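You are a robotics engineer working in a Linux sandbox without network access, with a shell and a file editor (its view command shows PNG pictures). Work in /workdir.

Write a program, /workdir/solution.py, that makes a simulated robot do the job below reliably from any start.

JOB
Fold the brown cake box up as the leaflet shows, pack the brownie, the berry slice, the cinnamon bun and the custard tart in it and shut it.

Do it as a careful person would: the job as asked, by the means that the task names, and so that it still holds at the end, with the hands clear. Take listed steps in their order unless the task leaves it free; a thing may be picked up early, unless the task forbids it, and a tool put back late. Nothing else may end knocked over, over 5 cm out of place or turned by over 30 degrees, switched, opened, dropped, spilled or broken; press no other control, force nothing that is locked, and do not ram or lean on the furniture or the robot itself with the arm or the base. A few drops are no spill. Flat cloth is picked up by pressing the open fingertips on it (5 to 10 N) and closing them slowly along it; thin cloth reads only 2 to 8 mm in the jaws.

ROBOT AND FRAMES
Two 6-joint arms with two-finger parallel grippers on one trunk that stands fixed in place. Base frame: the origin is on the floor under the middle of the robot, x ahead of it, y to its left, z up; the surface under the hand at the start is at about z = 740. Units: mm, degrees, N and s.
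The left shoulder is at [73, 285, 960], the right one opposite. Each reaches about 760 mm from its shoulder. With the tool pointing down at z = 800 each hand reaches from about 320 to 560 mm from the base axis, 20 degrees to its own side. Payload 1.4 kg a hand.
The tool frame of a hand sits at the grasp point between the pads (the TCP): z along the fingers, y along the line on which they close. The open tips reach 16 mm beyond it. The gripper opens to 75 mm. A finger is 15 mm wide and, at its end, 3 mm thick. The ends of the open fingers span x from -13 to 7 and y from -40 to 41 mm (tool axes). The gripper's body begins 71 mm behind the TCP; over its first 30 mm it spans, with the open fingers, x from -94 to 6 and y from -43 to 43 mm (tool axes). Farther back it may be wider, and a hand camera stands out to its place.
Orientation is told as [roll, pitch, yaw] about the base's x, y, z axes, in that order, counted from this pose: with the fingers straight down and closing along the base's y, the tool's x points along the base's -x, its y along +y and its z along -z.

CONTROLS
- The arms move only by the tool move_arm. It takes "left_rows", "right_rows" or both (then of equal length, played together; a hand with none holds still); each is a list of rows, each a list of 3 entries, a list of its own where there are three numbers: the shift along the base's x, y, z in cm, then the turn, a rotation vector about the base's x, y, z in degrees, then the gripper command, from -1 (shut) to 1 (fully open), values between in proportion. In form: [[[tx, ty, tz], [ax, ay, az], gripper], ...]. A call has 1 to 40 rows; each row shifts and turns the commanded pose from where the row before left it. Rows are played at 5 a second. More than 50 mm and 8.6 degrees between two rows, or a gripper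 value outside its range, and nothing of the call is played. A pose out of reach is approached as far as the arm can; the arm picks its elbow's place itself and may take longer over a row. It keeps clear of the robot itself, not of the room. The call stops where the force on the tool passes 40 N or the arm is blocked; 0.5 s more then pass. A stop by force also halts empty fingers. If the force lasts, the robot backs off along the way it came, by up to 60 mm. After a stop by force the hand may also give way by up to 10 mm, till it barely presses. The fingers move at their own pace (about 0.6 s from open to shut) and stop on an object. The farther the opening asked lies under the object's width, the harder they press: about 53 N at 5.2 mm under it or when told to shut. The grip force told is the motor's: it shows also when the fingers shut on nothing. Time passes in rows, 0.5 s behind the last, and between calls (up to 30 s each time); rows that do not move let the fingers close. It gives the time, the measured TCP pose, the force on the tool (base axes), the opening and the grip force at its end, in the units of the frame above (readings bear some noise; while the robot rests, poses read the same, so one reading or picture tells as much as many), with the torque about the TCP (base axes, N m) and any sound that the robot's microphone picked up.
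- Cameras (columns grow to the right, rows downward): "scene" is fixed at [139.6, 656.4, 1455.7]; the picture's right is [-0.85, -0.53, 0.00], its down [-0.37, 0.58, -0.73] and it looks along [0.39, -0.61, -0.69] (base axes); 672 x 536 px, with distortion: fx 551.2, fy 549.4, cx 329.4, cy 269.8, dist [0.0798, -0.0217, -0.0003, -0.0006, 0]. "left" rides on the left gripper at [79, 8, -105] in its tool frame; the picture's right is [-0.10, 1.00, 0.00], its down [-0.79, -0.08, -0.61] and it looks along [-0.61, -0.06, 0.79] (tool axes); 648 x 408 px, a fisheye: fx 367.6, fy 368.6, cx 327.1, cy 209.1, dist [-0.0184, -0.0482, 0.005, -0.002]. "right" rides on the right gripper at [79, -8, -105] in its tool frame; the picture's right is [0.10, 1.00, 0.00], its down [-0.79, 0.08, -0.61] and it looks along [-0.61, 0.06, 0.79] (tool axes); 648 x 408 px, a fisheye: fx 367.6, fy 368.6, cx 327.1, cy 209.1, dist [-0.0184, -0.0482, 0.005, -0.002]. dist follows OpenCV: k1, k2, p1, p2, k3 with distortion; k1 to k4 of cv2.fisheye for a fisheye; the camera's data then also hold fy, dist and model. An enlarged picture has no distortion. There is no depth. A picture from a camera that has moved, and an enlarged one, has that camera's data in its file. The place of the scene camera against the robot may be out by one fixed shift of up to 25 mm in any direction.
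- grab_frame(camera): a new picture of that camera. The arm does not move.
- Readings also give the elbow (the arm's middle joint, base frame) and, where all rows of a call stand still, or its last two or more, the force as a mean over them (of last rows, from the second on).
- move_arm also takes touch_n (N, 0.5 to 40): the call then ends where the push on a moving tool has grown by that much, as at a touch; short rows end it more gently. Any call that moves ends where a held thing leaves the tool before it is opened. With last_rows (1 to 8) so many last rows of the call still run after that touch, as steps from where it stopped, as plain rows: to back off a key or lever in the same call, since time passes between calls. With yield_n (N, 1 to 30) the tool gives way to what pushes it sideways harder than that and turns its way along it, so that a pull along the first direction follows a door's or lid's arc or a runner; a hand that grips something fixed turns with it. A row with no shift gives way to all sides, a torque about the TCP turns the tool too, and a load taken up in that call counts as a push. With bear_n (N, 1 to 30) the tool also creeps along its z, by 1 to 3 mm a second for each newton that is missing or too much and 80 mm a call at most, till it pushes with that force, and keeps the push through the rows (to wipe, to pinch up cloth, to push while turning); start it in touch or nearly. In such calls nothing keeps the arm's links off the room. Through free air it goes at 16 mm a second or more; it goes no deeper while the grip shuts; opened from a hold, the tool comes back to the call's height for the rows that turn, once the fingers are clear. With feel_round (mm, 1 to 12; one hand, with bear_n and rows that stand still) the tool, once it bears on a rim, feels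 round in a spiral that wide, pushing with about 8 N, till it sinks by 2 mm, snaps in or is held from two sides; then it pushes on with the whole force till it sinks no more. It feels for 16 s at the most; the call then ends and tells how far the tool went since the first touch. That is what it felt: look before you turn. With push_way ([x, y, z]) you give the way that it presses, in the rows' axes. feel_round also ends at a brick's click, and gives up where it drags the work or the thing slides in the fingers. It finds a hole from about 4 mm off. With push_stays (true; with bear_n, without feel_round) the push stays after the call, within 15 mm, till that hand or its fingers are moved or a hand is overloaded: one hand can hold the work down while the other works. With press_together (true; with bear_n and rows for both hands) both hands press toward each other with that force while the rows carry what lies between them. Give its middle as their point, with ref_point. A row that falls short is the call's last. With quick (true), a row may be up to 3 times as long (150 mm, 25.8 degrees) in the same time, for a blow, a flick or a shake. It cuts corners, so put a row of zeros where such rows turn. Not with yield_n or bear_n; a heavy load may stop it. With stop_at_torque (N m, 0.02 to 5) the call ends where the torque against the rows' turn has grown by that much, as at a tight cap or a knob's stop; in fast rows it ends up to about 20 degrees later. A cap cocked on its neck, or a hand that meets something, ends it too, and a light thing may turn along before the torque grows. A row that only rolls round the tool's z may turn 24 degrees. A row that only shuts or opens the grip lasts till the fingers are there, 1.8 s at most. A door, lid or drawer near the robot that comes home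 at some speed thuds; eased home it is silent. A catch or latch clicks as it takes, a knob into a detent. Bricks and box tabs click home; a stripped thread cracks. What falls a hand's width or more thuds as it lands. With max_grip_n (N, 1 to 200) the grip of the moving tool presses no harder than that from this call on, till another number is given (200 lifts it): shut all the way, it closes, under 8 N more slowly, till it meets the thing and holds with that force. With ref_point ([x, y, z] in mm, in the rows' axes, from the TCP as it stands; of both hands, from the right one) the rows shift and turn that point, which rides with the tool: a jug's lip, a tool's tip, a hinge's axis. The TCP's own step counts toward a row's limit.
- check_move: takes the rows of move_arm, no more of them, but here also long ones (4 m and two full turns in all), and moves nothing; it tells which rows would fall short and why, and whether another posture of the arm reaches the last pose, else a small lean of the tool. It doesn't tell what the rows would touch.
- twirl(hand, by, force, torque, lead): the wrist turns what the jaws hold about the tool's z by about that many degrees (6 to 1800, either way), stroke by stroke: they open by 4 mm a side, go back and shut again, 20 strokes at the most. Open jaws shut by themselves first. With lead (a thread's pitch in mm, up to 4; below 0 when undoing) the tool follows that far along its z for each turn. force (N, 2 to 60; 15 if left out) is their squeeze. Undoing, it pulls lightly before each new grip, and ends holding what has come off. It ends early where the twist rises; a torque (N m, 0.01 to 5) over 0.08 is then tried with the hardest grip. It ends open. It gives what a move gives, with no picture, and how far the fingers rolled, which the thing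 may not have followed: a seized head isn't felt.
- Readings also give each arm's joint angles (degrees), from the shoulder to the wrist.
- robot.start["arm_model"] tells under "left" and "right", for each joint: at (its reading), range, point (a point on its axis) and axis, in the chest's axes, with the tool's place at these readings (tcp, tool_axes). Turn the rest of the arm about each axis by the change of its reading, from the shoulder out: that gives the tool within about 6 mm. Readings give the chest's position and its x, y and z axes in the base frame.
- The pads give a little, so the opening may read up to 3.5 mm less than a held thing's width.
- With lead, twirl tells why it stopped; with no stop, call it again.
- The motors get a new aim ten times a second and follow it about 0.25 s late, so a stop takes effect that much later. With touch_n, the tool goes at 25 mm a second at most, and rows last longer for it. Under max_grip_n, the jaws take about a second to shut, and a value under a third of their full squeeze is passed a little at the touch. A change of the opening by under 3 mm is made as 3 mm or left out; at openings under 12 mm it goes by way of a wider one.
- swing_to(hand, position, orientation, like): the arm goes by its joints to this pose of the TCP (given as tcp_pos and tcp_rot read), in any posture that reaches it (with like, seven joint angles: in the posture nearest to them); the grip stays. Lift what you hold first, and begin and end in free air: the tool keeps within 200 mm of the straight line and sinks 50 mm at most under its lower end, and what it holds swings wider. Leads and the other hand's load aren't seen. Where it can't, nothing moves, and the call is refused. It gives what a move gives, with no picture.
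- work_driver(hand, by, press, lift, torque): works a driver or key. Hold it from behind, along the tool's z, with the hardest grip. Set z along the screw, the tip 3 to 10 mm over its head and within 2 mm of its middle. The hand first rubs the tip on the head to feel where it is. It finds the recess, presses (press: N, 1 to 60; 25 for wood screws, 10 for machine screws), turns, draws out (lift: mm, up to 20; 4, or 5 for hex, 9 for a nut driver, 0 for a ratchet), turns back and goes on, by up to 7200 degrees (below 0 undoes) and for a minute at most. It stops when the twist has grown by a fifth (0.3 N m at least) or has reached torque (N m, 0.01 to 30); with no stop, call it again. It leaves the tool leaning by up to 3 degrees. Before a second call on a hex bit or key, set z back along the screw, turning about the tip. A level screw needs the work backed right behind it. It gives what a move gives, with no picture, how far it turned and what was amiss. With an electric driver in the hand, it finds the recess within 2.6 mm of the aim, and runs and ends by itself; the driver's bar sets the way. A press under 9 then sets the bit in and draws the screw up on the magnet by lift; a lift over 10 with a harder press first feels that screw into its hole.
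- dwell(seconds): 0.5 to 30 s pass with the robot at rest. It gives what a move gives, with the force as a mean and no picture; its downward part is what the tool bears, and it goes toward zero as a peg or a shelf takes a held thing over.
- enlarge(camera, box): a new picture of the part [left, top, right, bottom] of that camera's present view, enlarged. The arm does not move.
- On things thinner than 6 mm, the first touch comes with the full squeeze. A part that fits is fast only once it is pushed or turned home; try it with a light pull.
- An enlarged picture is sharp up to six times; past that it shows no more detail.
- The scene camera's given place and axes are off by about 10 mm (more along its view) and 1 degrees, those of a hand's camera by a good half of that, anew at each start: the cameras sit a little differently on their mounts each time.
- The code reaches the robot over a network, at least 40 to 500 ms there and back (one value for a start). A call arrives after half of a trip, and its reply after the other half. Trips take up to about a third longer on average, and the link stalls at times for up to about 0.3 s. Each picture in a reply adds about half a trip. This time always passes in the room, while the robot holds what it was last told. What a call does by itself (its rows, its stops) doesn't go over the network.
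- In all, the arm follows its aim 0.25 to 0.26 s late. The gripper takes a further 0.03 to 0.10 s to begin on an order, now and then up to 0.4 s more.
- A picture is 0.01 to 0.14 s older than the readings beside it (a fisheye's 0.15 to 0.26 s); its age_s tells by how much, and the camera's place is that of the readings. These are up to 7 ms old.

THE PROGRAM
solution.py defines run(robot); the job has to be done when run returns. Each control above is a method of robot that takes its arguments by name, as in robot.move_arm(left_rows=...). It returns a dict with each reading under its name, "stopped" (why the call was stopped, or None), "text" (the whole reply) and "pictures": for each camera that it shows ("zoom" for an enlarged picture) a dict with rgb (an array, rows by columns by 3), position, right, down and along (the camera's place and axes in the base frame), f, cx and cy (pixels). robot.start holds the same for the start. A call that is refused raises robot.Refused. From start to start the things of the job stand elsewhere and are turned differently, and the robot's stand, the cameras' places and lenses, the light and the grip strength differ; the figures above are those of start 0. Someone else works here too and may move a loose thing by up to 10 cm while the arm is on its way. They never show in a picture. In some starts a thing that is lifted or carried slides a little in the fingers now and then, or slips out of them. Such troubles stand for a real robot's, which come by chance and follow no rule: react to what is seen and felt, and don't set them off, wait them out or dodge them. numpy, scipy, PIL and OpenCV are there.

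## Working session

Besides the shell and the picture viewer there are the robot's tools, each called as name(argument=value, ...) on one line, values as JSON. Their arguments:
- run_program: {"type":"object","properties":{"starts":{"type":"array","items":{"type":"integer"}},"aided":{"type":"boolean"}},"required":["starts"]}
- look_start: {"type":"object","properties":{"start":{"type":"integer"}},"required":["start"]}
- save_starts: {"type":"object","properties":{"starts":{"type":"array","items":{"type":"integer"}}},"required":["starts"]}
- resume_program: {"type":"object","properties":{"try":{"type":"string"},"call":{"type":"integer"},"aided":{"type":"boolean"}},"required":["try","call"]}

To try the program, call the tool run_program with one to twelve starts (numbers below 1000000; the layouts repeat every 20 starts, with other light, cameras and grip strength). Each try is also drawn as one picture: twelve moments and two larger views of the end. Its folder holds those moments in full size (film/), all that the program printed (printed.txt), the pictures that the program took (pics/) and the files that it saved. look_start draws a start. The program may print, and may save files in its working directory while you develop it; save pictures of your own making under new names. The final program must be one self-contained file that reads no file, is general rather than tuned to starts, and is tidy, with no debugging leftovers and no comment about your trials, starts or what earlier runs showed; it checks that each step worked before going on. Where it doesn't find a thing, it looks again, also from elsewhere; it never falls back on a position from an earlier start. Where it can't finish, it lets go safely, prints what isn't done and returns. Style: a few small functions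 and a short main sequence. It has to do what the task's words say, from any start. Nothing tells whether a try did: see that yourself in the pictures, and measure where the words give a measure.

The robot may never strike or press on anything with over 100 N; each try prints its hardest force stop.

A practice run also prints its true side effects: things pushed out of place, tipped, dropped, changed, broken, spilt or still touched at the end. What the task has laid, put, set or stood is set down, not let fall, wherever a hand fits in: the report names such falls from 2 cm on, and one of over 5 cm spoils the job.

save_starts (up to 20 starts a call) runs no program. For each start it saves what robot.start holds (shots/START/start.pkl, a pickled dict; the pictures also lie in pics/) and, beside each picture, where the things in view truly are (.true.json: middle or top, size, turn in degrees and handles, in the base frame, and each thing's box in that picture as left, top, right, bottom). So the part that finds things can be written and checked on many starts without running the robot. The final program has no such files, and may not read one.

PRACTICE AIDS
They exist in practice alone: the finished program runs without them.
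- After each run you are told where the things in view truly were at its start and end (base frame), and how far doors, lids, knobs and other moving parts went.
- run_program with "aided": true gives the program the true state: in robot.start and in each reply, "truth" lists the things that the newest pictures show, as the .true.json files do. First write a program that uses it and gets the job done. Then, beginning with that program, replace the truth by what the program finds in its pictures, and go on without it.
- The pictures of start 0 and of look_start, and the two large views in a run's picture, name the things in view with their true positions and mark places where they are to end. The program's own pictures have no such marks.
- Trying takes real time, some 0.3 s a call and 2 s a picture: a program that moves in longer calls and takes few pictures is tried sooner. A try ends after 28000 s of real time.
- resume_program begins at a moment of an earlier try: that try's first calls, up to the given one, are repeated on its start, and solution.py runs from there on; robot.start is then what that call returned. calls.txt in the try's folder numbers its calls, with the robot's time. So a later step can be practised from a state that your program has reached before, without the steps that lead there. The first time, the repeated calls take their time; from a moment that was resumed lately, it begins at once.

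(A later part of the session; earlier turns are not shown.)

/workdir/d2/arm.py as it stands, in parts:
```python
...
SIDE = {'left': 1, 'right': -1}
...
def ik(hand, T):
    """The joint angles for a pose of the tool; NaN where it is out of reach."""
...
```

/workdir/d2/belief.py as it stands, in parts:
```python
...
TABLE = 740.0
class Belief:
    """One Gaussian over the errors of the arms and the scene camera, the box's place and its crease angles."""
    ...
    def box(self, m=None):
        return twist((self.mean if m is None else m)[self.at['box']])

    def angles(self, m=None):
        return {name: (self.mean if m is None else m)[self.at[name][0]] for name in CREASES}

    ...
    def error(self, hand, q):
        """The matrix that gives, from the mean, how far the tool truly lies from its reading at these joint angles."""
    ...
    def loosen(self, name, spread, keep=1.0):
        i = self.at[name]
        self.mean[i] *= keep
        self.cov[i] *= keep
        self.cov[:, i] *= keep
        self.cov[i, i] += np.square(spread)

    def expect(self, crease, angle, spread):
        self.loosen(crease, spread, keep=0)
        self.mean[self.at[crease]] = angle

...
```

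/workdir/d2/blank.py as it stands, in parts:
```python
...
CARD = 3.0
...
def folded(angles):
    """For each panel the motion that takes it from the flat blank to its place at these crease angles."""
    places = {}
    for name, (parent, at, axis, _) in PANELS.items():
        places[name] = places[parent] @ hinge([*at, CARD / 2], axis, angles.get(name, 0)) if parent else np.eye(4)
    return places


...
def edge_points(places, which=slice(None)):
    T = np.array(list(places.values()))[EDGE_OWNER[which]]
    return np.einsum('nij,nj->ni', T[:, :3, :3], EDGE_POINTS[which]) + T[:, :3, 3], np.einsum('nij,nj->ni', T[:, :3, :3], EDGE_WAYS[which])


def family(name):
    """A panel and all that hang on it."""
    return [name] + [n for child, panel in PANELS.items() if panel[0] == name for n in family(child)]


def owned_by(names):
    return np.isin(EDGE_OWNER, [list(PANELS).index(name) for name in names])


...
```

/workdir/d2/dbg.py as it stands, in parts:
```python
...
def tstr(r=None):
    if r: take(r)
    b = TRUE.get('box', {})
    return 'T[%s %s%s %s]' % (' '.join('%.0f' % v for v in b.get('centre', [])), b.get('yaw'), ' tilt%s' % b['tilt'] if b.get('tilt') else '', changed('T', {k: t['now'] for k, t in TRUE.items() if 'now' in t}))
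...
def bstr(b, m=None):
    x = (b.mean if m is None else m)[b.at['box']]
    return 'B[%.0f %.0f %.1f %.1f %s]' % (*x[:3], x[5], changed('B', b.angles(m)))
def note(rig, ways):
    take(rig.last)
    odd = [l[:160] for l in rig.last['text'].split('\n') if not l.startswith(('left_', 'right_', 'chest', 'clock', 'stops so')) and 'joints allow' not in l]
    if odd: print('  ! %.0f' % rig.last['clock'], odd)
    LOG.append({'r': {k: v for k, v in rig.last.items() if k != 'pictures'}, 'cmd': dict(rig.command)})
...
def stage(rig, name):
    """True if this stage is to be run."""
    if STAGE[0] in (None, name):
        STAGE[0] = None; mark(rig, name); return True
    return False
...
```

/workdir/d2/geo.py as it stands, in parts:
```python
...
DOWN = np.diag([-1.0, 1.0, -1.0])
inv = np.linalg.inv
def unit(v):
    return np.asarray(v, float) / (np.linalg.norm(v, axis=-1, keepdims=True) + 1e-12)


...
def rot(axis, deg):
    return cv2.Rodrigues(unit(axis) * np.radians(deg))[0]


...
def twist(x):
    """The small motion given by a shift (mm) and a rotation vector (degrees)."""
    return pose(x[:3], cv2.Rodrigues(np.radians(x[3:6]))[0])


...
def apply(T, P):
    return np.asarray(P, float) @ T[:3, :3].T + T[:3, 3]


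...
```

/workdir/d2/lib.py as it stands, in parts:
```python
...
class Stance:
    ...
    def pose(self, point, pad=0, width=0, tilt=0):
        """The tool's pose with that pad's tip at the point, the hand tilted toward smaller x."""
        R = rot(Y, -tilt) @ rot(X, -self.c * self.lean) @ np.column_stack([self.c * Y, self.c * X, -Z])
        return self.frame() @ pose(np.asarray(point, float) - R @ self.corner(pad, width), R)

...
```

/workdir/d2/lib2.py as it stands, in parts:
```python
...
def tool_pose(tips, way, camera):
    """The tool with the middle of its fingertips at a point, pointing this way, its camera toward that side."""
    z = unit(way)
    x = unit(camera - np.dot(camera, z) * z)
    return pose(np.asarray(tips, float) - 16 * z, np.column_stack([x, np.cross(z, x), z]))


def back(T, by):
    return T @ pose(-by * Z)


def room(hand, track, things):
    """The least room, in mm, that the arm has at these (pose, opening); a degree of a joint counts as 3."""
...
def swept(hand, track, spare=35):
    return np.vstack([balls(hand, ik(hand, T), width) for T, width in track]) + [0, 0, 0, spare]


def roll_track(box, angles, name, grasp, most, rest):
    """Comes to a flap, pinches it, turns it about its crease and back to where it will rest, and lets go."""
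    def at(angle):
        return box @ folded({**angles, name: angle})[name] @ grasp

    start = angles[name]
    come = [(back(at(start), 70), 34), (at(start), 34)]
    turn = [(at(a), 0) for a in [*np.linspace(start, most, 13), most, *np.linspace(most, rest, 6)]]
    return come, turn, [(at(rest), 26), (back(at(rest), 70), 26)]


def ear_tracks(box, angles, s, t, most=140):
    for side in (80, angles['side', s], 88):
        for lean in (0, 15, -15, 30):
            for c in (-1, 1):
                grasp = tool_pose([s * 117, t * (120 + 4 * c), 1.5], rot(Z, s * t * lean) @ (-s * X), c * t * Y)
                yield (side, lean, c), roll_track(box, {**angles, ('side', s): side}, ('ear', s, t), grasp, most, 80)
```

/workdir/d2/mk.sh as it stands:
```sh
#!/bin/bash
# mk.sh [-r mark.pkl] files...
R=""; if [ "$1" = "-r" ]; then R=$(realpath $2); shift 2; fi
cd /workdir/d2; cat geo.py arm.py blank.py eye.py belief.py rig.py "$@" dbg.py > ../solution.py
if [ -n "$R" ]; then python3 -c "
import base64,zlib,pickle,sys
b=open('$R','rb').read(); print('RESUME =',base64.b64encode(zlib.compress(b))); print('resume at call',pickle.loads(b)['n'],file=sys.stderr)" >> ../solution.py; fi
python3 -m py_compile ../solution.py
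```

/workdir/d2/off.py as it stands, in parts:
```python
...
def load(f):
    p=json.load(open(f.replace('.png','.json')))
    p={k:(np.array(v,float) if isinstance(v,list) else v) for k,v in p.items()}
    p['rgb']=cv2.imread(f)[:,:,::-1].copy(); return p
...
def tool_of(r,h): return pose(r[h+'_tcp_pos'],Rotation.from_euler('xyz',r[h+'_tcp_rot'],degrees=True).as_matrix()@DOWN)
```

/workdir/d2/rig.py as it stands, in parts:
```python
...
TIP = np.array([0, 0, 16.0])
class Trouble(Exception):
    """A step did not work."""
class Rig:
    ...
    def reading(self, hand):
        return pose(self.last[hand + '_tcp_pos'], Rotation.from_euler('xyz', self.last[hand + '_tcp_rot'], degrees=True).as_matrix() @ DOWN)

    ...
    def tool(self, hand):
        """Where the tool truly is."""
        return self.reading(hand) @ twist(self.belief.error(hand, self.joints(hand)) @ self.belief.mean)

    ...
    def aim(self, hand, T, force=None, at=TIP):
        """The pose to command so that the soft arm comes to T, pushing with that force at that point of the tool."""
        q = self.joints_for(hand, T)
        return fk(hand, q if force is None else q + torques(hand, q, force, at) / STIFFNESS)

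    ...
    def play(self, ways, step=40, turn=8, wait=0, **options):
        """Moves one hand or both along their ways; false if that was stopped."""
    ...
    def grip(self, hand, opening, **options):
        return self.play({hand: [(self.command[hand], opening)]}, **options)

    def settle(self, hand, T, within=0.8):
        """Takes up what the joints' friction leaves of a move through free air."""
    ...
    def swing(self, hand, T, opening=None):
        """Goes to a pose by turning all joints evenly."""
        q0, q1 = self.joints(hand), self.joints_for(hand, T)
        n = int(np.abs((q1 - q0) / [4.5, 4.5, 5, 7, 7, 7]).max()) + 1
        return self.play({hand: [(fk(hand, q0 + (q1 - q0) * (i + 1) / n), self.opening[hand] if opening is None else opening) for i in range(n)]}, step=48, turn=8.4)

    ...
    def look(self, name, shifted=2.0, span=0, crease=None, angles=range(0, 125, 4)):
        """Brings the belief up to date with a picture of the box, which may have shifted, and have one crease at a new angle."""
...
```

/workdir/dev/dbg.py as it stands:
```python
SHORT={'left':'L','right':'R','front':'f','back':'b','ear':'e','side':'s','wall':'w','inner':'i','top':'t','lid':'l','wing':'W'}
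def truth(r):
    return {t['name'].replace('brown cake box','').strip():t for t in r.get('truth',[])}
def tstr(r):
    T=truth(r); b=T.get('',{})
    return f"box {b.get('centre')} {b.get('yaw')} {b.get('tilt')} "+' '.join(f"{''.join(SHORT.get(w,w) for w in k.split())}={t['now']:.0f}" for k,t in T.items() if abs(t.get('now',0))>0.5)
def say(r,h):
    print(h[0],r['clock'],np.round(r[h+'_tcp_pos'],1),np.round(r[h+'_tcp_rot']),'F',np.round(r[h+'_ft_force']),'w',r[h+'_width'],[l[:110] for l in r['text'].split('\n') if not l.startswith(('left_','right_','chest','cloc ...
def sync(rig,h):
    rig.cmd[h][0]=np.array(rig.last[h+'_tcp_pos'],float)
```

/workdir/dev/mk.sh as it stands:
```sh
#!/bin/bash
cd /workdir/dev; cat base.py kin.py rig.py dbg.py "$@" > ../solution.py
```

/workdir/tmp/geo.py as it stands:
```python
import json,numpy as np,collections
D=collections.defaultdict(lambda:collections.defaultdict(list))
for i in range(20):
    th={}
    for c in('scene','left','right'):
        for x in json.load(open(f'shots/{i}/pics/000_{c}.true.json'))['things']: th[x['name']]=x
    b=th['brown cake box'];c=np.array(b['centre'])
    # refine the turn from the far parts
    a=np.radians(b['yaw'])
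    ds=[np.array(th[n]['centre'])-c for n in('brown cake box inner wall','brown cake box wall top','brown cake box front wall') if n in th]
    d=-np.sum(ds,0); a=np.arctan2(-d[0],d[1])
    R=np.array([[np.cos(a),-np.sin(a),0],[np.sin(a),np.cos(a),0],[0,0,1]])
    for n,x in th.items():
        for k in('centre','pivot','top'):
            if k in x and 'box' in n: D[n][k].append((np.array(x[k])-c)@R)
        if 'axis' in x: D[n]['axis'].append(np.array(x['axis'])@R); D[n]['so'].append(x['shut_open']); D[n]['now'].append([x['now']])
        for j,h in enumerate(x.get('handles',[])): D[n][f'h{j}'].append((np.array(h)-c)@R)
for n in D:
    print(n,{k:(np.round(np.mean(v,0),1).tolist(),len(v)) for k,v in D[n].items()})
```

```bash
cd /workdir && cat >> d2/lib2.py <<'EOF'


def obstacles(rig, but=()):
    """Balls on what stands about, and on the box's raised panels but those named."""
    P = apply(rig.belief.box(), edge_points(folded(rig.belief.angles()))[0])
    P = P[(P[:, 2] > TABLE + 9) & ~owned_by(but)][::2]
    return np.vstack([np.c_[P, np.zeros(len(P))], [[0, 0, 0, 0]]])


def roomiest(hand, options, things, enough=40):
    """Of these (key, parts of a track), the first with enough room, or else that with the most."""
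    best = (-np.inf, None)
    for key, parts in options:
        best = max(best, (room(hand, [k for part in parts for k in part[::3] + part[-1:]], things), key, parts), key=lambda b: b[0])
        if best[0] > enough:
            break
    print('  plan', hand, 'room %.0f' % best[0], best[1])
    if best[0] < 0:
        raise Trouble('no room')
    return best[1:]


def follow(rig, hand, track, force=None, **options):
    if not rig.play({hand: [(rig.aim(hand, T, force), width) for T, width in track]}, **options):
        raise Trouble('stopped')


def rise(rig, hand, height=130):
    T = rig.tool(hand)
    if T[2, 3] < TABLE + height - 20:
        rig.go(hand, pose(Z * (TABLE + height - T[2, 3])) @ T, step=30, max_grip_n=200)


def arrive(rig, hand, T, width):
    """Swings the hand over to a pose, by way of poses high above the box."""
    rise(rig, hand)
    rig.swing(hand, pose(Z * max(0, TABLE + 130 - T[2, 3])) @ T, width)
    follow(rig, hand, [(T, width)], step=25)


def park(rig, hand):
    rise(rig, hand)
    rig.swing(hand, pose([330, 430 * SIDE[hand], 930], DOWN))


def pin_tracks(hand, box, spots):
    for lean in (15, 30, 45):
        for spot in spots:
            p = apply(box, [*spot, CARD])
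            out = unit((p - [60, 300 * SIDE[hand], 0]) * [1, 1, 0])
            for turn in (0, 35, -35):
                for roll in (0, 45, -45, 90, -90):
                    T = tool_pose(p + 3 * Z, rot(Z, turn) @ rot(np.cross(out, Z), lean) @ -Z, rot(Z, turn + roll) @ -out)
                    yield (lean, spot, turn, roll), [[(pose(70 * Z) @ T, 0), (T, 0)]]


def push(rig, hand):
    return -np.array(rig.last[hand + '_ft_force'])


def pin(rig, hand, spots, things, force=14):
    """Holds the box down with shut fingers on one of these spots."""
    (high, low), = roomiest(hand, pin_tracks(hand, rig.belief.box(), spots), things)[1]
    arrive(rig, hand, *high)
    follow(rig, hand, [(pose(8 * Z) @ low[0], 0)], step=20)
    rig.settle(hand, pose(8 * Z) @ low[0], 2)
    rig.grip(hand, 0, wait=9, bear_n=force, push_way=[0, 0, -1], push_stays=True)
    rig.command[hand] = rig.reading(hand)
    print('  pin', apply(inv(rig.belief.box()) @ rig.tool(hand), TIP), push(rig, hand))


def tell(rig, hand, what=''):
    r = rig.last
    print('  ' + what, apply(inv(rig.belief.box()) @ rig.tool(hand), TIP).round(), 'w%.1f/%.0f' % (r[hand + '_width'], r[hand + '_gripper_force']), 'F', (push(rig, hand) @ rig.belief.box()[:3, :3]).round(), tstr())


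def fold_ear(rig, s, t, most=140):
    name = ('ear', s, t)
    things = obstacles(rig, family(('side', s)))
    key, parts = roomiest('left', ear_tracks(rig.belief.box(), rig.belief.angles(), s, t, most), things, 50)
    arm = swept('left', parts[0] + parts[1][:14:3], 30)
    rise(rig, 'right')
    arrive(rig, 'left', *parts[0][0])
    pin(rig, 'right', [(u, v) for v in (-175, -120) for u in (0, -60, 60)], np.vstack([obstacles(rig), arm]))
    rig.look('left', shifted=5)
    come, turn, go = dict(ear_tracks(rig.belief.box(), rig.belief.angles(), s, t, most))[key]
    follow(rig, 'left', come, step=20)
    rig.grip('left', 0, max_grip_n=25, wait=6); tell(rig, 'left', 'pinch')
    follow(rig, 'left', turn[:14], step=12, turn=6); tell(rig, 'left', 'most')
    follow(rig, 'left', turn[14:], step=12, turn=8)
    rig.grip('left', go[0][1], max_grip_n=200, wait=2)
    follow(rig, 'left', go, step=20); tell(rig, 'left', 'off')
    rig.belief.loosen(('side', s), 4)
    rig.belief.expect(name, 75, 10)
    rig.look('left', shifted=3, crease=name)
    print(bstr(rig.belief), tstr())
EOF
cat > d2/e7.py <<'EOF'


def trial(rig):
    global VERBOSE
    VERBOSE = False
    if stage(rig, 'b'):
        rig.belief.loosen(('side', 1), 8)
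        fold_ear(rig, 1, 1)
        fold_ear(rig, -1, 1)
    if stage(rig, 'c'):
        fold_ear(rig, -1, -1)
    if stage(rig, 'd'):
        fold_ear(rig, 1, -1, 120)
    if stage(rig, 'e'): pass
EOF
python3 - <<'EOF'
import re
s=open('/workdir/d2/dbg.py').read()
s=s.replace("odd = [l[:160] for","odd = [re.sub(r' \\(the readings.*|, approached as far as the arm can| on the tool passed its limit| \\((left|right) hand\\)', '', l)[:130] for")
open('/workdir/d2/dbg.py','w').write(s)
EOF
d2/mk.sh -r runs/030_start30/mark_b.pkl lib2.py e7.py
```

```text
resume at call 173
```

resume_program(try="runs/030_start30", call=173, aided=true)

```text
start 30: the program crashed; ended at 338 s after 35 calls; force stops 6, the hardest at 56 N; side effects: none; picture: runs/031_start30/film.png
truly, at the start (base frame, mm): brown cake box middle [368.0, 164.0, 741.0], turned 2.0 degrees; brownie middle [612.0, -214.0, 759.0], turned -116.0 degrees; brown cake box inside top [368.0, 166.0, 743.0], turned 2.0 degrees; berry slice middle [570.0, -293.0, 759.0], turned -122.0 degrees; cinnamon bun middle [529.0, -170.0, 761.0], turned -99.0 degrees; custard tart middle [488.0, -248.0, 759.0], turned -119.0 degrees; brown cake box front wall middle [372.0, 47.0, 741.0], turned to -0.0 degrees (shut 90.0, open 0.0); brown cake box left front ear middle [260.0, 43.0, 741.0], turned to -0.0 degrees (shut 90.0, open 0.0); brown cake box wall top middle [373.0, 18.0, 741.0], turned to -0.0 degrees (shut 90.0, open 0.0); brown cake box left side middle [256.0, 160.0, 741.0], turned to 0.0 degrees (shut 90.0, open 0.0); brown cake box inner wall middle [374.0, -10.0, 741.0], turned to -0.0 degrees (shut 90.0, open 0.0); brown cake box right front ear middle [484.0, 51.0, 741.0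], turned to -0.0 degrees (shut 90.0, open 0.0); brown cake box right side middle [480.0, 168.0, 741.0], turned to 0.0 degrees (shut 90.0, open 0.0); brown cake box back wall middle [364.0, 282.0, 741.0], turned to -0.0 degrees (shut 90.0, open 0.0); brown cake box left back ear middle [252.0, 277.0, 741.0], turned to 0.0 degrees (shut 90.0, open 0.0); brown cake box right back ear middle [476.0, 285.0, 741.0], turned to 0.0 degrees (shut 90.0, open 0.0)
truly, at the end (base frame, mm): brown cake box middle [356.0, 175.0, 742.0], turned 7.0 degrees; brownie middle [612.0, -214.0, 759.0], turned -116.0 degrees; brown cake box inside top [355.0, 176.0, 743.0], turned 7.0 degrees; berry slice middle [570.0, -293.0, 759.0], turned -122.0 degrees; cinnamon bun middle [529.0, -170.0, 761.0], turned -99.0 degrees; custard tart middle [488.0, -248.0, 759.0], turned -119.0 degrees; brown cake box left side middle [263.0, 163.0, 766.0], turned to 75.2 degrees (shut 90.0, open 0.0); brown cake box left back ear middle [278.0, 263.0, 773.0], turned to 72.3 degrees (shut 90.0, open 0.0); brown cake box inner wall middle [377.0, 1.0, 741.0], turned to 0.1 degrees (shut 90.0, open 0.0); brown cake box wall top middle [373.0, 29.0, 742.0], turned to -0.1 degrees (shut 90.0, open 0.0); brown cake box front wall middle [370.0, 58.0, 742.0], turned to 0.0 degrees (shut 90.0, open 0.0); brown cake box left front ear middle [277.0, 47.0, 766.0], turned to -0.2 degrees (shut 90.0, open 0.0); brown cake box back wall middle [342.0, 291.0, 742.0], turned to -0.1 degrees (shut 90.0, open 0.0); brown cake box right front ear middle [469.0, 70.0, 763.0], turned to -0.0 degrees (shut 90.0, open 0.0); brown cake box right side middle [455.0, 187.0, 763.0], turned to 57.7 degrees (shut 90.0, open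 0.0); brown cake box right back ear middle [442.0, 303.0, 763.0], turned to -1.4 degrees (shut 90.0, open 0.0)
truly, parts that move: brown cake box front wall turns from 90 (shut) to 0 (open) degrees: -0 at the start, -1.3 to 0.3 on the way, 0 at the end; brown cake box left front ear turns from 90 (shut) to 0 (open) degrees: -0 at the start, -0.2 to 0.1 on the way, -0.2 at the end; brown cake box wall top turns from 90 (shut) to 0 (open) degrees: -0 at the start, -0.1 to 0.3 on the way, -0.1 at the end; brown cake box left side turns from 90 (shut) to 0 (open) degrees: 0 at the start, 0 to 134.1 on the way, 75.2 at the end; brown cake box inner wall turns from 90 (shut) to 0 (open) degrees: -0 at the start, -0 to 0.7 on the way, 0.1 at the end; brown cake box right front ear turns from 90 (shut) to 0 (open) degrees: -0 at the start, -0 to -0 on the way, -0 at the end; brown cake box right side turns from 90 (shut) to 0 (open) degrees: 0 at the start, 0 to 130.3 on the way, 57.7 at the end; brown cake box back wall turns from 90 (shut) to 0 (open) degrees: -0 at the start, -0.1 to 0.3 on the way, -0.1 at the end
== mark b call 173 268s T[366 176 742 4.0 side-=75 side+=66]
  plan left room 83 (88, 0, 1)
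  plan right room 56 (15, (0, -175), 0, 0)
  pin [  -1.3 -175.2    4.6] [  1.    1.1 -16. ]
  pinch [105. 126.  37.] w0.2/1 F [-2. -1. -4.] T[357 174 742 6.0 side+=46 ear++=-4]
  most [66. 62. 31.] w0.0/0 F [-2. -0.  1.] T[356 174 742 7.0 side+=58 ear++=-1]
  off [ 57.  93. 101.] w26.0/0 F [-1. -0. -0.] T[356 174 742 7.0 ]
B[351 174 740.9 7.3 side-=75 side+=60] T[356 174 742 7.0 ]
  plan left room 38 (88, 0, -1)
  plan right room 50 (15, (0, -175), 0, 0)
  pin [  -0.4 -176.5    4.4] [  2.4   2.3 -14.2]
  pinch [-88. 113.  32.] w2.3/28 F [ 1.  0. -1.] T[355 174 742 7.0 side-=89]
  most [-72.  67.  33.] w2.3/29 F [-1.  1. -4.] T[355 175 742 7.0 ear-+=139]
  off [-61.  91. 101.] w26.5/0 F [-1. -0.  2.] T[356 175 742 7.0 side-=75 ear-+=72]
B[351 176 739.7 7.4 ear-+=123] T[356 175 742 7.0 ]
== mark c call 205 334s T[356 175 742 7.0 ]
  plan left room 56 (80, 15, -1)
  ! 338 ['left hand out of reach: row 6 (row 6: the arm would meet the other arm; short by 18.0 mm and 7.0 degrees)']
  plan right room -21 (45, (60, -175), 35, -45)
Traceback (most recent call last):
  File "solution.py", line 848, in run
    try: trial(rig)
         ~~~~~^^^^^
  File "solution.py", line 773, in trial
    fold_ear(rig, -1, -1)
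    ~~~~~~~~^^^^^^^^^^^^^
  File "solution.py", line 750, in fold_ear
    pin(rig, 'right', [(u, v) for v in (-175, -120) for u in (0, -60, 60)], np.vstack([obstacles(rig), arm]))
    ~~~^^^^^^^^^^^^^^^^^^^^^^^^^^^^^^^^^^^^^^^^^^^^^^^^^^^^^^^^^^^^^^^^^^^^^^^^^^^^^^^^^^^^^^^^^^^^^^^^^^^^^^
  File "solution.py", line 729, in pin
    (high, low), = roomiest(hand, pin_tracks(hand, rig.belief.box(), spots), things)[1]
                   ~~~~~~~~^^^^^^^^^^^^^^^^^^^^^^^^^^^^^^^^^^^^^^^^^^^^^^^^^^^^^^^^^
  File "solution.py", line 685, in roomiest
    raise Trouble('no room')
<run_path>.Trouble: no room
```

```bash
cd /workdir && cat > tmp/l1.py <<'EOF'
import os; os.environ['MODS']='geo arm blank'
exec(open('d2/off.py').read())
L=pickle.load(open(sys.argv[1]+'/log.pkl','rb'))
for i,l in enumerate(L):
    r=l['r']
    if 'cmd' in l and r['left_width']<35:
        T=tool_of(r,'left'); print(i,r['left_width'],np.array(r['left_moment'])@T[:3,:3],np.array(r['left_ft_force']), (ik('left',l['cmd']['left'])-ik('left',T)).round(1))
EOF
python3 tmp/l1.py runs/031_start30; ls runs/031_start30
```

```text
0 34.3 [-0.03 -0.01 -0.03] [-2.5  0.7  0.6] [-0.2 -0.4  0.7 -0.1 -0.2 -0.1]
1 34.3 [ 0.03 -0.01  0.01] [-0.2 -0.6  0.6] [-0.2 -0.4  0.7 -0.2 -0.1 -0.1]
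2 34.3 [ 0.03 -0.03  0.  ] [-1.1  0.3  0.4] [-0.1 -0.5  0.7 -0.3 -0.1 -0.2]
3 34.3 [ 0.01  0.   -0.  ] [-2.1 -0.3  0.3] [-0.2 -0.5  0.7 -0.3 -0.1 -0.1]
4 34.3 [ 0.04 -0.02 -0.  ] [-1.3  1.4  0.2] [-0.1 -0.5  0.7 -0.3 -0.1 -0.1]
5 34.3 [ 0.02 -0.03  0.  ] [-1.3  0.6  0.2] [-0.1 -0.5  0.7 -0.3 -0.1 -0.2]
6 34.3 [ 0.01 -0.01  0.01] [-1.6 -0.5  0.5] [-0.1 -0.5  0.7 -0.3 -0.1 -0.1]
8 34.5 [-0.09 -0.02 -0.01] [2.9 0.3 2.8] [-0.3  0.4  0.5  1.9 -0.9 -0. ]
9 0.2 [-0.06  0.01 -0.03] [2.  0.8 3.8] [-0.2  0.4  0.6  2.5 -1.9  0.1]
10 0.0 [ 0.02 -0.02  0.02] [ 2.2  0.4 -1.3] [ 0.  -0.8  0.9 -0.5 -0.1  0.7]
11 0.0 [ 0.03  0.04 -0.01] [ 0.8  0.4 -0.1] [-0.3 -0.8  1.2 -0.6 -0.2 -0.6]
12 26.0 [ 0.02 -0.02 -0.04] [-1.8  1.   0.3] [-0.3 -0.8  1.1 -0.6 -0.2 -0.5]
13 26.0 [ 0.01 -0.    0.04] [0.6 0.1 0. ] [-0.3 -1.1  1.  -0.4 -0.2 -0.4]
15 26.0 [ 0.01 -0.   -0.01] [ 0.9  0.3 -1. ] [-0.3 -1.1  1.  -0.4 -0.2 -0.4]
16 34.0 [-0.    0.04  0.02] [1.6 0.1 0.2] [-0.3 -1.   0.7 -0.2  0.1  0.3]
17 34.0 [-0.06  0.04  0.04] [-0.3  0.8  0.1] [-0.5 -0.5  0.4 -0.2  0.1  0.1]
18 34.0 [-0.    0.03 -0.01] [-0.8 -0.1  0.8] [-0.5 -0.5  0.4 -0.2  0.1  0.1]
19 34.0 [-0.    0.01  0.04] [0.4 0.8 1.8] [-0.5 -0.5  0.4 -0.2  0.1  0.1]
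20 34.0 [ 0.   -0.01  0.02] [0.3 1.4 0.5] [-0.5 -0.5  0.4 -0.2  0.1  0.1]
21 34.0 [ 0.   -0.03  0.03] [-0.5  0.6  0.7] [-0.5 -0.5  0.4 -0.2  0.1  0.1]
22 34.0 [-0.01 -0.01 -0.01] [-0.3  0.6  0.6] [-0.5 -0.5  0.4 -0.2  0.1  0.1]
23 34.0 [ 0.01 -0.03 -0.02] [ 0.3 -0.5  0.3] [-0.5 -0.5  0.4 -0.2  0.1  0.1]
25 34.0 [-0.    0.02  0.01] [0.5 0.4 0.7] [-0.2 -0.4  0.5 -0.2  0.5  0.1]
26 2.3 [ 0.02 -0.05  0.03] [-0.5 -0.3  0.7] [-0.3 -0.6  0.3 -0.2  0.6  0. ]
27 2.3 [-0.05  0.14 -0.04] [ 0.7 -1.   4. ] [-0.2 -0.9  0.9 -1.3 -0.1 -0.9]
28 2.3 [-0.04 -0.02  0.  ] [-1.5 -0.4  0.7] [-0.3 -0.9  1.  -1.3  0.2  0.3]
29 26.5 [0.02 0.05 0.02] [-0.8 -0.3  1.3] [-0.4 -1.2  1.1 -0.8  0.2  0.1]
30 26.5 [ 0.04 -0.03 -0.02] [ 0.9  0.2 -1.8] [-0.3 -1.4  0.9 -0.1  0.2  0. ]
32 26.5 [-0.05 -0.    0.03] [ 0.3  0.3 -1.2] [-0.3 -1.5  0.9 -0.1  0.2  0. ]
33 34.5 [0.04 0.   0.01] [-0.1 -0.2 -0.8] [ 34.1  19.9 -27.2  14.6   8.6 -25.1]
34 34.5 [0.01 0.02 0.  ] [ 0.2 -0.1  0.6] [ 34.   19.5 -27.2  14.9   8.6 -25.1]
calls.txt
film
film.png
log.pkl
mark_b.pkl
mark_c.pkl
pics
printed.txt
solution.py
v007_left.jpg
v014_left.jpg
v024_left.jpg
v031_left.jpg
```

```bash
cd /workdir && python3 - <<'EOF'
s=open('d2/lib2.py').read()
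s=s.replace('''def roll_track(box, angles, name, grasp, most, rest):
    """Comes to a flap, pinches it, turns it about its crease and back to where it will rest, and lets go."""
    def at(angle):
        return box @ folded({**angles, name: angle})[name] @ grasp

    start = angles[name]
    come = [(back(at(start), 70), 34), (at(start), 34)]
''','''def roll_track(box, angles, name, grasp, most, rest):
    """Comes to a flap, pinches it, turns it about its crease and back to where it will rest, and lets go."""
    def at(angle):
        return box @ folded({**angles, name: angle})[name] @ grasp

    start = angles[name]
    come = [(back(at(start), 70), 64), (at(start), 64)]
''')
a=s.index('def fold_ear')
s=s[:a]+'''def fold_ear(rig, s, t, most=140, press=0):
    name = ('ear', s, t)
    things = obstacles(rig, family(('side', s)))
    key, parts = roomiest('left', ear_tracks(rig.belief.box(), rig.belief.angles(), s, t, most), things, 50)
    arrive(rig, 'left', *parts[0][0])
    rig.look('left', shifted=5)
    come, turn, go = dict(ear_tracks(rig.belief.box(), rig.belief.angles(), s, t, most))[key]
    follow(rig, 'left', come, step=20)
    rig.grip('left', 0, max_grip_n=25, wait=8); tell(rig, 'left', 'pinch')
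    follow(rig, 'left', turn[:7], -press * Z, step=12, turn=6); tell(rig, 'left', 'half')
    follow(rig, 'left', turn[7:14], -press * Z, step=12, turn=6); tell(rig, 'left', 'most')
    follow(rig, 'left', turn[14:], step=12, turn=8)
    rig.grip('left', go[0][1], max_grip_n=200, wait=2)
    follow(rig, 'left', go, step=20); tell(rig, 'left', 'off')
    rig.belief.loosen(('side', s), 4)
    rig.belief.expect(name, 0.6 * most - 11, 10)
    rig.look('left', shifted=10)
    print(bstr(rig.belief), tstr())
'''
s=s.replace("    for side in (80, angles['side', s], 88):","    for side in (80, 70, 88):")
open('d2/lib2.py','w').write(s)
EOF
cat > d2/e7.py <<'EOF'


def trial(rig):
    global VERBOSE
    VERBOSE = False
    if stage(rig, 'c'):
        rig.belief.expect(('ear', -1, 1), 72, 5); rig.belief.expect(('ear', 1, 1), 0, 2)
        park(rig, 'right')
        fold_ear(rig, 1, 1, press=0)
        fold_ear(rig, -1, -1, press=6)
    if stage(rig, 'd'):
        fold_ear(rig, 1, -1, 120, press=6)
    if stage(rig, 'e'): pass
EOF
d2/mk.sh -r runs/031_start30/mark_c.pkl lib2.py e7.py
```

```text
resume at call 205
```

resume_program(try="runs/031_start30", call=205, aided=true)

```text
start 30: the program crashed; ended at 387 s after 24 calls; force stops 0; side effects: none; picture: runs/032_start30/film.png
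truly, at the start (base frame, mm): brown cake box middle [368.0, 164.0, 741.0], turned 2.0 degrees; brownie middle [612.0, -214.0, 759.0], turned -116.0 degrees; brown cake box inside top [368.0, 166.0, 743.0], turned 2.0 degrees; berry slice middle [570.0, -293.0, 759.0], turned -122.0 degrees; cinnamon bun middle [529.0, -170.0, 761.0], turned -99.0 degrees; custard tart middle [488.0, -248.0, 759.0], turned -119.0 degrees; brown cake box front wall middle [372.0, 47.0, 741.0], turned to -0.0 degrees (shut 90.0, open 0.0); brown cake box left front ear middle [260.0, 43.0, 741.0], turned to -0.0 degrees (shut 90.0, open 0.0); brown cake box wall top middle [373.0, 18.0, 741.0], turned to -0.0 degrees (shut 90.0, open 0.0); brown cake box left side middle [256.0, 160.0, 741.0], turned to 0.0 degrees (shut 90.0, open 0.0); brown cake box inner wall middle [374.0, -10.0, 741.0], turned to -0.0 degrees (shut 90.0, open 0.0); brown cake box right front ear middle [484.0, 51.0, 741.0], turned to -0.0 degrees (shut 90.0, open 0.0); brown cake box right side middle [480.0, 168.0, 741.0], turned to 0.0 degrees (shut 90.0, open 0.0); brown cake box back wall middle [364.0, 282.0, 741.0], turned to -0.0 degrees (shut 90.0, open 0.0); brown cake box left back ear middle [252.0, 277.0, 741.0], turned to 0.0 degrees (shut 90.0, open 0.0); brown cake box right back ear middle [476.0, 285.0, 741.0], turned to 0.0 degrees (shut 90.0, open 0.0)
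truly, at the end (base frame, mm): brown cake box middle [381.0, 159.0, 742.0], turned 21.0 degrees; brownie middle [612.0, -214.0, 759.0], turned -116.0 degrees; brown cake box inside top [381.0, 160.0, 743.0], turned 21.0 degrees; berry slice middle [570.0, -293.0, 759.0], turned -122.0 degrees; cinnamon bun middle [529.0, -170.0, 761.0], turned -99.0 degrees; custard tart middle [488.0, -248.0, 759.0], turned -119.0 degrees; brown cake box left front ear middle [354.0, 44.0, 773.0], turned to 71.6 degrees (shut 90.0, open 0.0); brown cake box left side middle [294.0, 126.0, 766.0], turned to 75.4 degrees (shut 90.0, open 0.0); brown cake box front wall middle [423.0, 49.0, 742.0], turned to 0.4 degrees (shut 90.0, open 0.0); brown cake box wall top middle [433.0, 22.0, 742.0], turned to -0.0 degrees (shut 90.0, open 0.0); brown cake box inner wall middle [443.0, -5.0, 742.0], turned to 0.1 degrees (shut 90.0, open 0.0); brown cake box right front ear middle [511.0, 82.0, 766.0], turned to -0.0 degrees (shut 90.0, open 0.0); brown cake box right side middle [469.0, 192.0, 766.0], turned to 73.0 degrees (shut 90.0, open 0.0); brown cake box left back ear middle [284.0, 226.0, 773.0], turned to 72.2 degrees (shut 90.0, open 0.0); brown cake box back wall middle [340.0, 268.0, 742.0], turned to -0.1 degrees (shut 90.0, open 0.0); brown cake box right back ear middle [410.0, 277.0, 773.0], turned to 65.0 degrees (shut 90.0, open 0.0)
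truly, parts that move: brown cake box front wall turns from 90 (shut) to 0 (open) degrees: -0 at the start, -1.3 to 0.5 on the way, 0.4 at the end; brown cake box left front ear turns from 90 (shut) to 0 (open) degrees: -0 at the start, -1 to 138.3 on the way, 71.6 at the end; brown cake box wall top turns from 90 (shut) to 0 (open) degrees: -0 at the start, -0.1 to 0.3 on the way, -0 at the end; brown cake box left side turns from 90 (shut) to 0 (open) degrees: 0 at the start, 0 to 88.7 on the way, 75.4 at the end; brown cake box inner wall turns from 90 (shut) to 0 (open) degrees: -0 at the start, -0 to 0.7 on the way, 0.1 at the end; brown cake box right front ear turns from 90 (shut) to 0 (open) degrees: -0 at the start, -0 to -0 on the way, -0 at the end; brown cake box right side turns from 90 (shut) to 0 (open) degrees: 0 at the start, 0 to 81.9 on the way, 73 at the end; brown cake box back wall turns from 90 (shut) to 0 (open) degrees: -0 at the start, -0.7 to 2 on the way, -0.1 at the end
== mark c call 205 334s T[356 175 742 7.0 ear-+=72 side-=75 side+=58]
  plan left room 52 (80, 0, 1)
  pinch [ 89. 123.  33.] w2.3/28 F [ 1. -0. -2.] T[354 173 745 8.0 tilt2 side+=78]
  half [ 57. 100.  39.] w2.3/29 F [ 2. -1. -2.] T[379 158 741 20.0 ear++=56 side+=80]
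  most [67. 57. 38.] w2.8/28 F [ 0. -2. -5.] T[380 158 741 19.0 ear++=127]
  off [ 70.  91. 103.] w26.5/0 F [ 0. -0.  1.] T[381 158 742 19.0 ear++=65 side+=73]
B[374 159 739.6 19.6 side-=75 ear-+=72 side+=74 ear++=69] T[381 158 742 19.0 ]
  plan left room 44 (88, 0, -1)
  pinch [ -87. -116.   31.] w2.3/29 F [-0.  0. -0.] T[381 158 742 20.0 side-=87]
  half [-59. -98.  31.] w2.3/29 F [-0.  1. -5.] T[380 158 742 20.0 ear--=68]
  most [-69. -67.  30.] w2.3/28 F [-2.  0. -5.] T[380 158 742 20.0 ear--=138]
  off [-62. -94.  99.] w26.5/0 F [-1.  0.  2.] T[381 159 742 21.0 ear--=72 side-=75]
B[375 153 739.3 21.5 ear--=73] T[381 159 742 21.0 ]
== mark d call 229 387s T[381 159 742 21.0 ]
  plan left room -104 (70, -15, 1)
Traceback (most recent call last):
  File "solution.py", line 845, in run
    try: trial(rig)
         ~~~~~^^^^^
  File "solution.py", line 772, in trial
    fold_ear(rig, 1, -1, 120, press=6)
    ~~~~~~~~^^^^^^^^^^^^^^^^^^^^^^^^^^
  File "solution.py", line 746, in fold_ear
    key, parts = roomiest('left', ear_tracks(rig.belief.box(), rig.belief.angles(), s, t, most), things, 50)
                 ~~~~~~~~^^^^^^^^^^^^^^^^^^^^^^^^^^^^^^^^^^^^^^^^^^^^^^^^^^^^^^^^^^^^^^^^^^^^^^^^^^^^^^^^^^^
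  File "solution.py", line 685, in roomiest
    raise Trouble('no room')
<run_path>.Trouble: no room
```

```bash
cd /workdir
cat > tmp/l2.py <<'EOF'
import os; os.environ['MODS']='geo arm blank eye belief'
exec(open('d2/off.py').read())
np.set_printoptions(precision=1)
L=pickle.load(open(sys.argv[1]+'/log.pkl','rb'))
a,b=int(sys.argv[2]),int(sys.argv[3]); bel=Belief()
for i,l in enumerate(L[:b]):
    r=l['r']
    if 'mean' in l: bel.mean=l['mean']
    if 'cmd' in l and i>=a:
        T=tool_of(r,'left'); q=np.delete(np.array(r['left_joint angles']),2); B=bel.box()
        TT=inv(B)@T@twist(bel.error('left',q)@bel.mean); w=min(75,r['left_width'])
        tips=apply(TT,[[6.5,-w/2,16],[6.5,w/2,16]])
        print(i,'w%.0f'%w,tips[0],tips[1],'F',-np.array(r['left_ft_force'])@B[:3,:3],'dq',(ik('left',l['cmd']['left'])-ik('left',T)).round(1),'STOP' if r['stopped'] else '', q.round() if i==a else '')
EOF
python3 tmp/l2.py runs/030_start30 176 192; python3 tmp/l2.py runs/030_start30 6 20; python3 - <<'EOF'
import pickle
L=pickle.load(open('/workdir/runs/031_start30/log.pkl','rb'))
print(L[6]['r']['text'][:600])
EOF
```

```text
176 w75 [132.  218.4   3.4] [ 57.1 218.9   7.2] F [-0.  -0.2  0.5] dq [ 0.  -0.   0.6 -0.6  0.6  0.3]  [-15.  42.  97.  39. 105.  77.]
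177 w75 [131.2 217.6   1.5] [ 56.3 217.7   5.6] F [ 0.4 -0.6 -1. ] dq [-0.1 -0.2  0.8 -0.6  0.5  0. ]  
178 w75 [131.2 217.4   1. ] [ 56.3 217.5   5.3] F [ 2.7  0.1 -3.7] dq [-0.2 -0.1  1.  -1.   0.4 -0.1]  
179 w75 [130.6 217.   -0.2] [ 56.  216.6   4.6] F [  2.4  -1.  -11.5] dq [ 0.1  0.4  0.9 -1.2  0.1  0.1]  
180 w74 [130.3 216.8  -1.5] [ 56.  216.5   4. ] F [  4.2  -1.8 -21.2] dq [ 0.   0.7  1.5 -2.  -0.2  0.3]  
181 w74 [130.2 216.8  -1.9] [ 56.1 216.4   3.9] F [  5.1  -1.2 -24.6] dq [ 0.1  1.   1.2 -1.9 -0.2  0.3]  
182 w74 [130.3 217.   -1.8] [ 56.1 216.5   4.7] F [  3.8  -0.7 -24.5] dq [ 0.2  0.9  1.5 -2.4 -0.1  0.4]  
183 w74 [130.1 217.1  -1.9] [ 56.1 216.5   4.9] F [  4.1  -1.9 -24.6] dq [ 0.1  1.1  1.2 -2.1 -0.2  0.4]  
184 w74 [130.2 217.1  -1.9] [ 56.3 216.6   5.7] F [  4.6  -1.4 -26. ] dq [ 0.1  0.8  1.7 -2.8 -0.1  0.4]  
185 w74 [130.2 217.1  -1.9] [ 56.3 216.6   5.7] F [  4.4  -1.6 -25.1] dq [ 0.1  0.9  1.4 -2.5 -0.1  0.5]  
186 w44 [126.2 217.3  -1.1] [ 81.9 216.6   1.6] F [ -2.4   0.1 -18.6] dq [ 0.1  0.8  1.4 -0.1  0.4 -0. ]  
187 w44 [123.9 216.4  -1.3] [ 79.6 215.9   0. ] F [ -3.7  -1.2 -22.2] dq [-0.1  0.5  2.  -0.5 -0.2 -0.8]  
188 w44 [121.  217.4   4.5] [ 77.6 216.9  -0.5] F [ -1.7  -1.  -26.8] dq [ 0.1  1.   1.7  1.8  0.1 -1.4]  
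189 w44 [118.1 216.6   7.5] [ 75.9 216.8  -3. ] F [  0.3  -0.1 -27.3] dq [-0.1  0.8  1.8  3.7  0.3 -1.4]  
190 w20 [ 96.7 214.8   2.7] [ 77.9 215.1  -4.1] F [  5.5  -2.  -27.5] dq [-0.   1.1  1.6  4.   0.6 -1.2]  
191 w13 [103.6 216.4   9.4] [ 91.9 216.6   3.5] F [ 2.9  0.4 -9.5] dq [-1.4  2.8 11.7 -9.5 -0.4 -2.8] STOP 
6 w75 [66.9 40.9  7.1] [141.9  41.3   3.8] F [-0.9  0.9  0.2] dq [ 0.   0.8 -0.9  0.5 -0.2 -0.2]  [ 13.  46.  90.  41.  75. -75.]
7 w75 [66.1 41.7  5.4] [141.   41.8   1.4] F [ 2.4  0.1 -1.1] dq [ 0.1  0.4 -0.4  0.2 -0.1 -0. ]  
8 w75 [66.2 41.4  4.8] [141.1  41.5   0.8] F [ 1.4 -1.2 -4.1] dq [ 0.1  0.5 -0.3 -0.  -0.1 -0.1]  
9 w75 [65.5 41.6  3.4] [140.2  41.5  -0.2] F [  0.9   0.7 -13.9] dq [-0.2  1.  -0.   0.1 -0.2 -0.4]  
10 w74 [65.3 42.8  1.9] [139.7  42.4  -1.7] F [  3.6   0.8 -21. ] dq [ 0.   1.3  0.6 -0.6  0.1 -0.1]  
11 w74 [65.3 43.3  1.6] [139.7  42.8  -2. ] F [  3.    1.3 -23.5] dq [-0.   1.5  0.6 -0.7  0.1 -0. ]  
12 w74 [65.2 43.5  1.3] [139.6  43.   -2.3] F [  2.9   1.  -23.7] dq [-0.   1.4  0.7 -0.8  0.2 -0.1]  
13 w74 [64.9 43.6  1. ] [139.3  43.1  -2.6] F [  3.1   1.2 -24.1] dq [-0.   1.4  0.7 -0.8  0.2 -0.1]  
14 w74 [65.  43.6  1.1] [139.4  43.   -2.5] F [  2.7   0.2 -25.8] dq [-0.   1.4  0.8 -0.9  0.3 -0. ]  
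15 w74 [65.  43.6  1.1] [139.4  43.   -2.5] F [  3.1   0.8 -24.6] dq [-0.   1.4  0.7 -0.8  0.3 -0. ]  
16 w67 [70.6 43.1  0.5] [137.2  42.8  -2.4] F [ -2.2  -0.3 -22.2] dq [ 0.   1.3  1.  -0.7  0.3 -0.2]  
17 w66 [68.2 41.8  0. ] [134.7  41.2  -0.2] F [ -3.8  -0.7 -23.1] dq [0.1 1.2 1.  0.3 0.8 0.4]  
18 w66 [67.1 41.9 -0.2] [132.6  41.4   8.1] F [ -3.    0.5 -25.3] dq [0.1 1.4 0.9 2.4 0.4 1. ]  
19 w46 [68.1 43.3 -0.2] [112.8  43.8  10.6] F [  2.    0.2 -26.3] dq [0.2 1.6 0.4 3.7 0.1 0.6]  
clock: 281.7
left_tcp_pos: [448.7, 304.4, 858.9]
left_tcp_rot: [-1.1, -0.5, -87.0]
left_ft_force: [-1.6, -0.5, 0.5]
left_mean force: [-1.39, 0.11, 0.21]
left_moment: [-0.01, 0.01, -0.01]
left_width: 34.3
left_gripper_force: 0.0
left_joint angles: [5.5, 31.8, 0.0, 91.5, 57.6, 89.4, -81.4]
left_elbow: [219.1, 284.9, 1184.1]
right_tcp_pos: [368.7, -2.0, 761.2]
right_tcp_rot: [-0.2, -14.8, 44.2]
right_ft_force: [-1.0, -1.1, 16.0]
right_mean force: [-1.42, -0.95, 13.23]
right_still pressing with: 14
right_moment: [-0.09, 0.09, -0.01]
right_width: 0.0
right_gripper_force: 38.4
right_joint angles: [4
```

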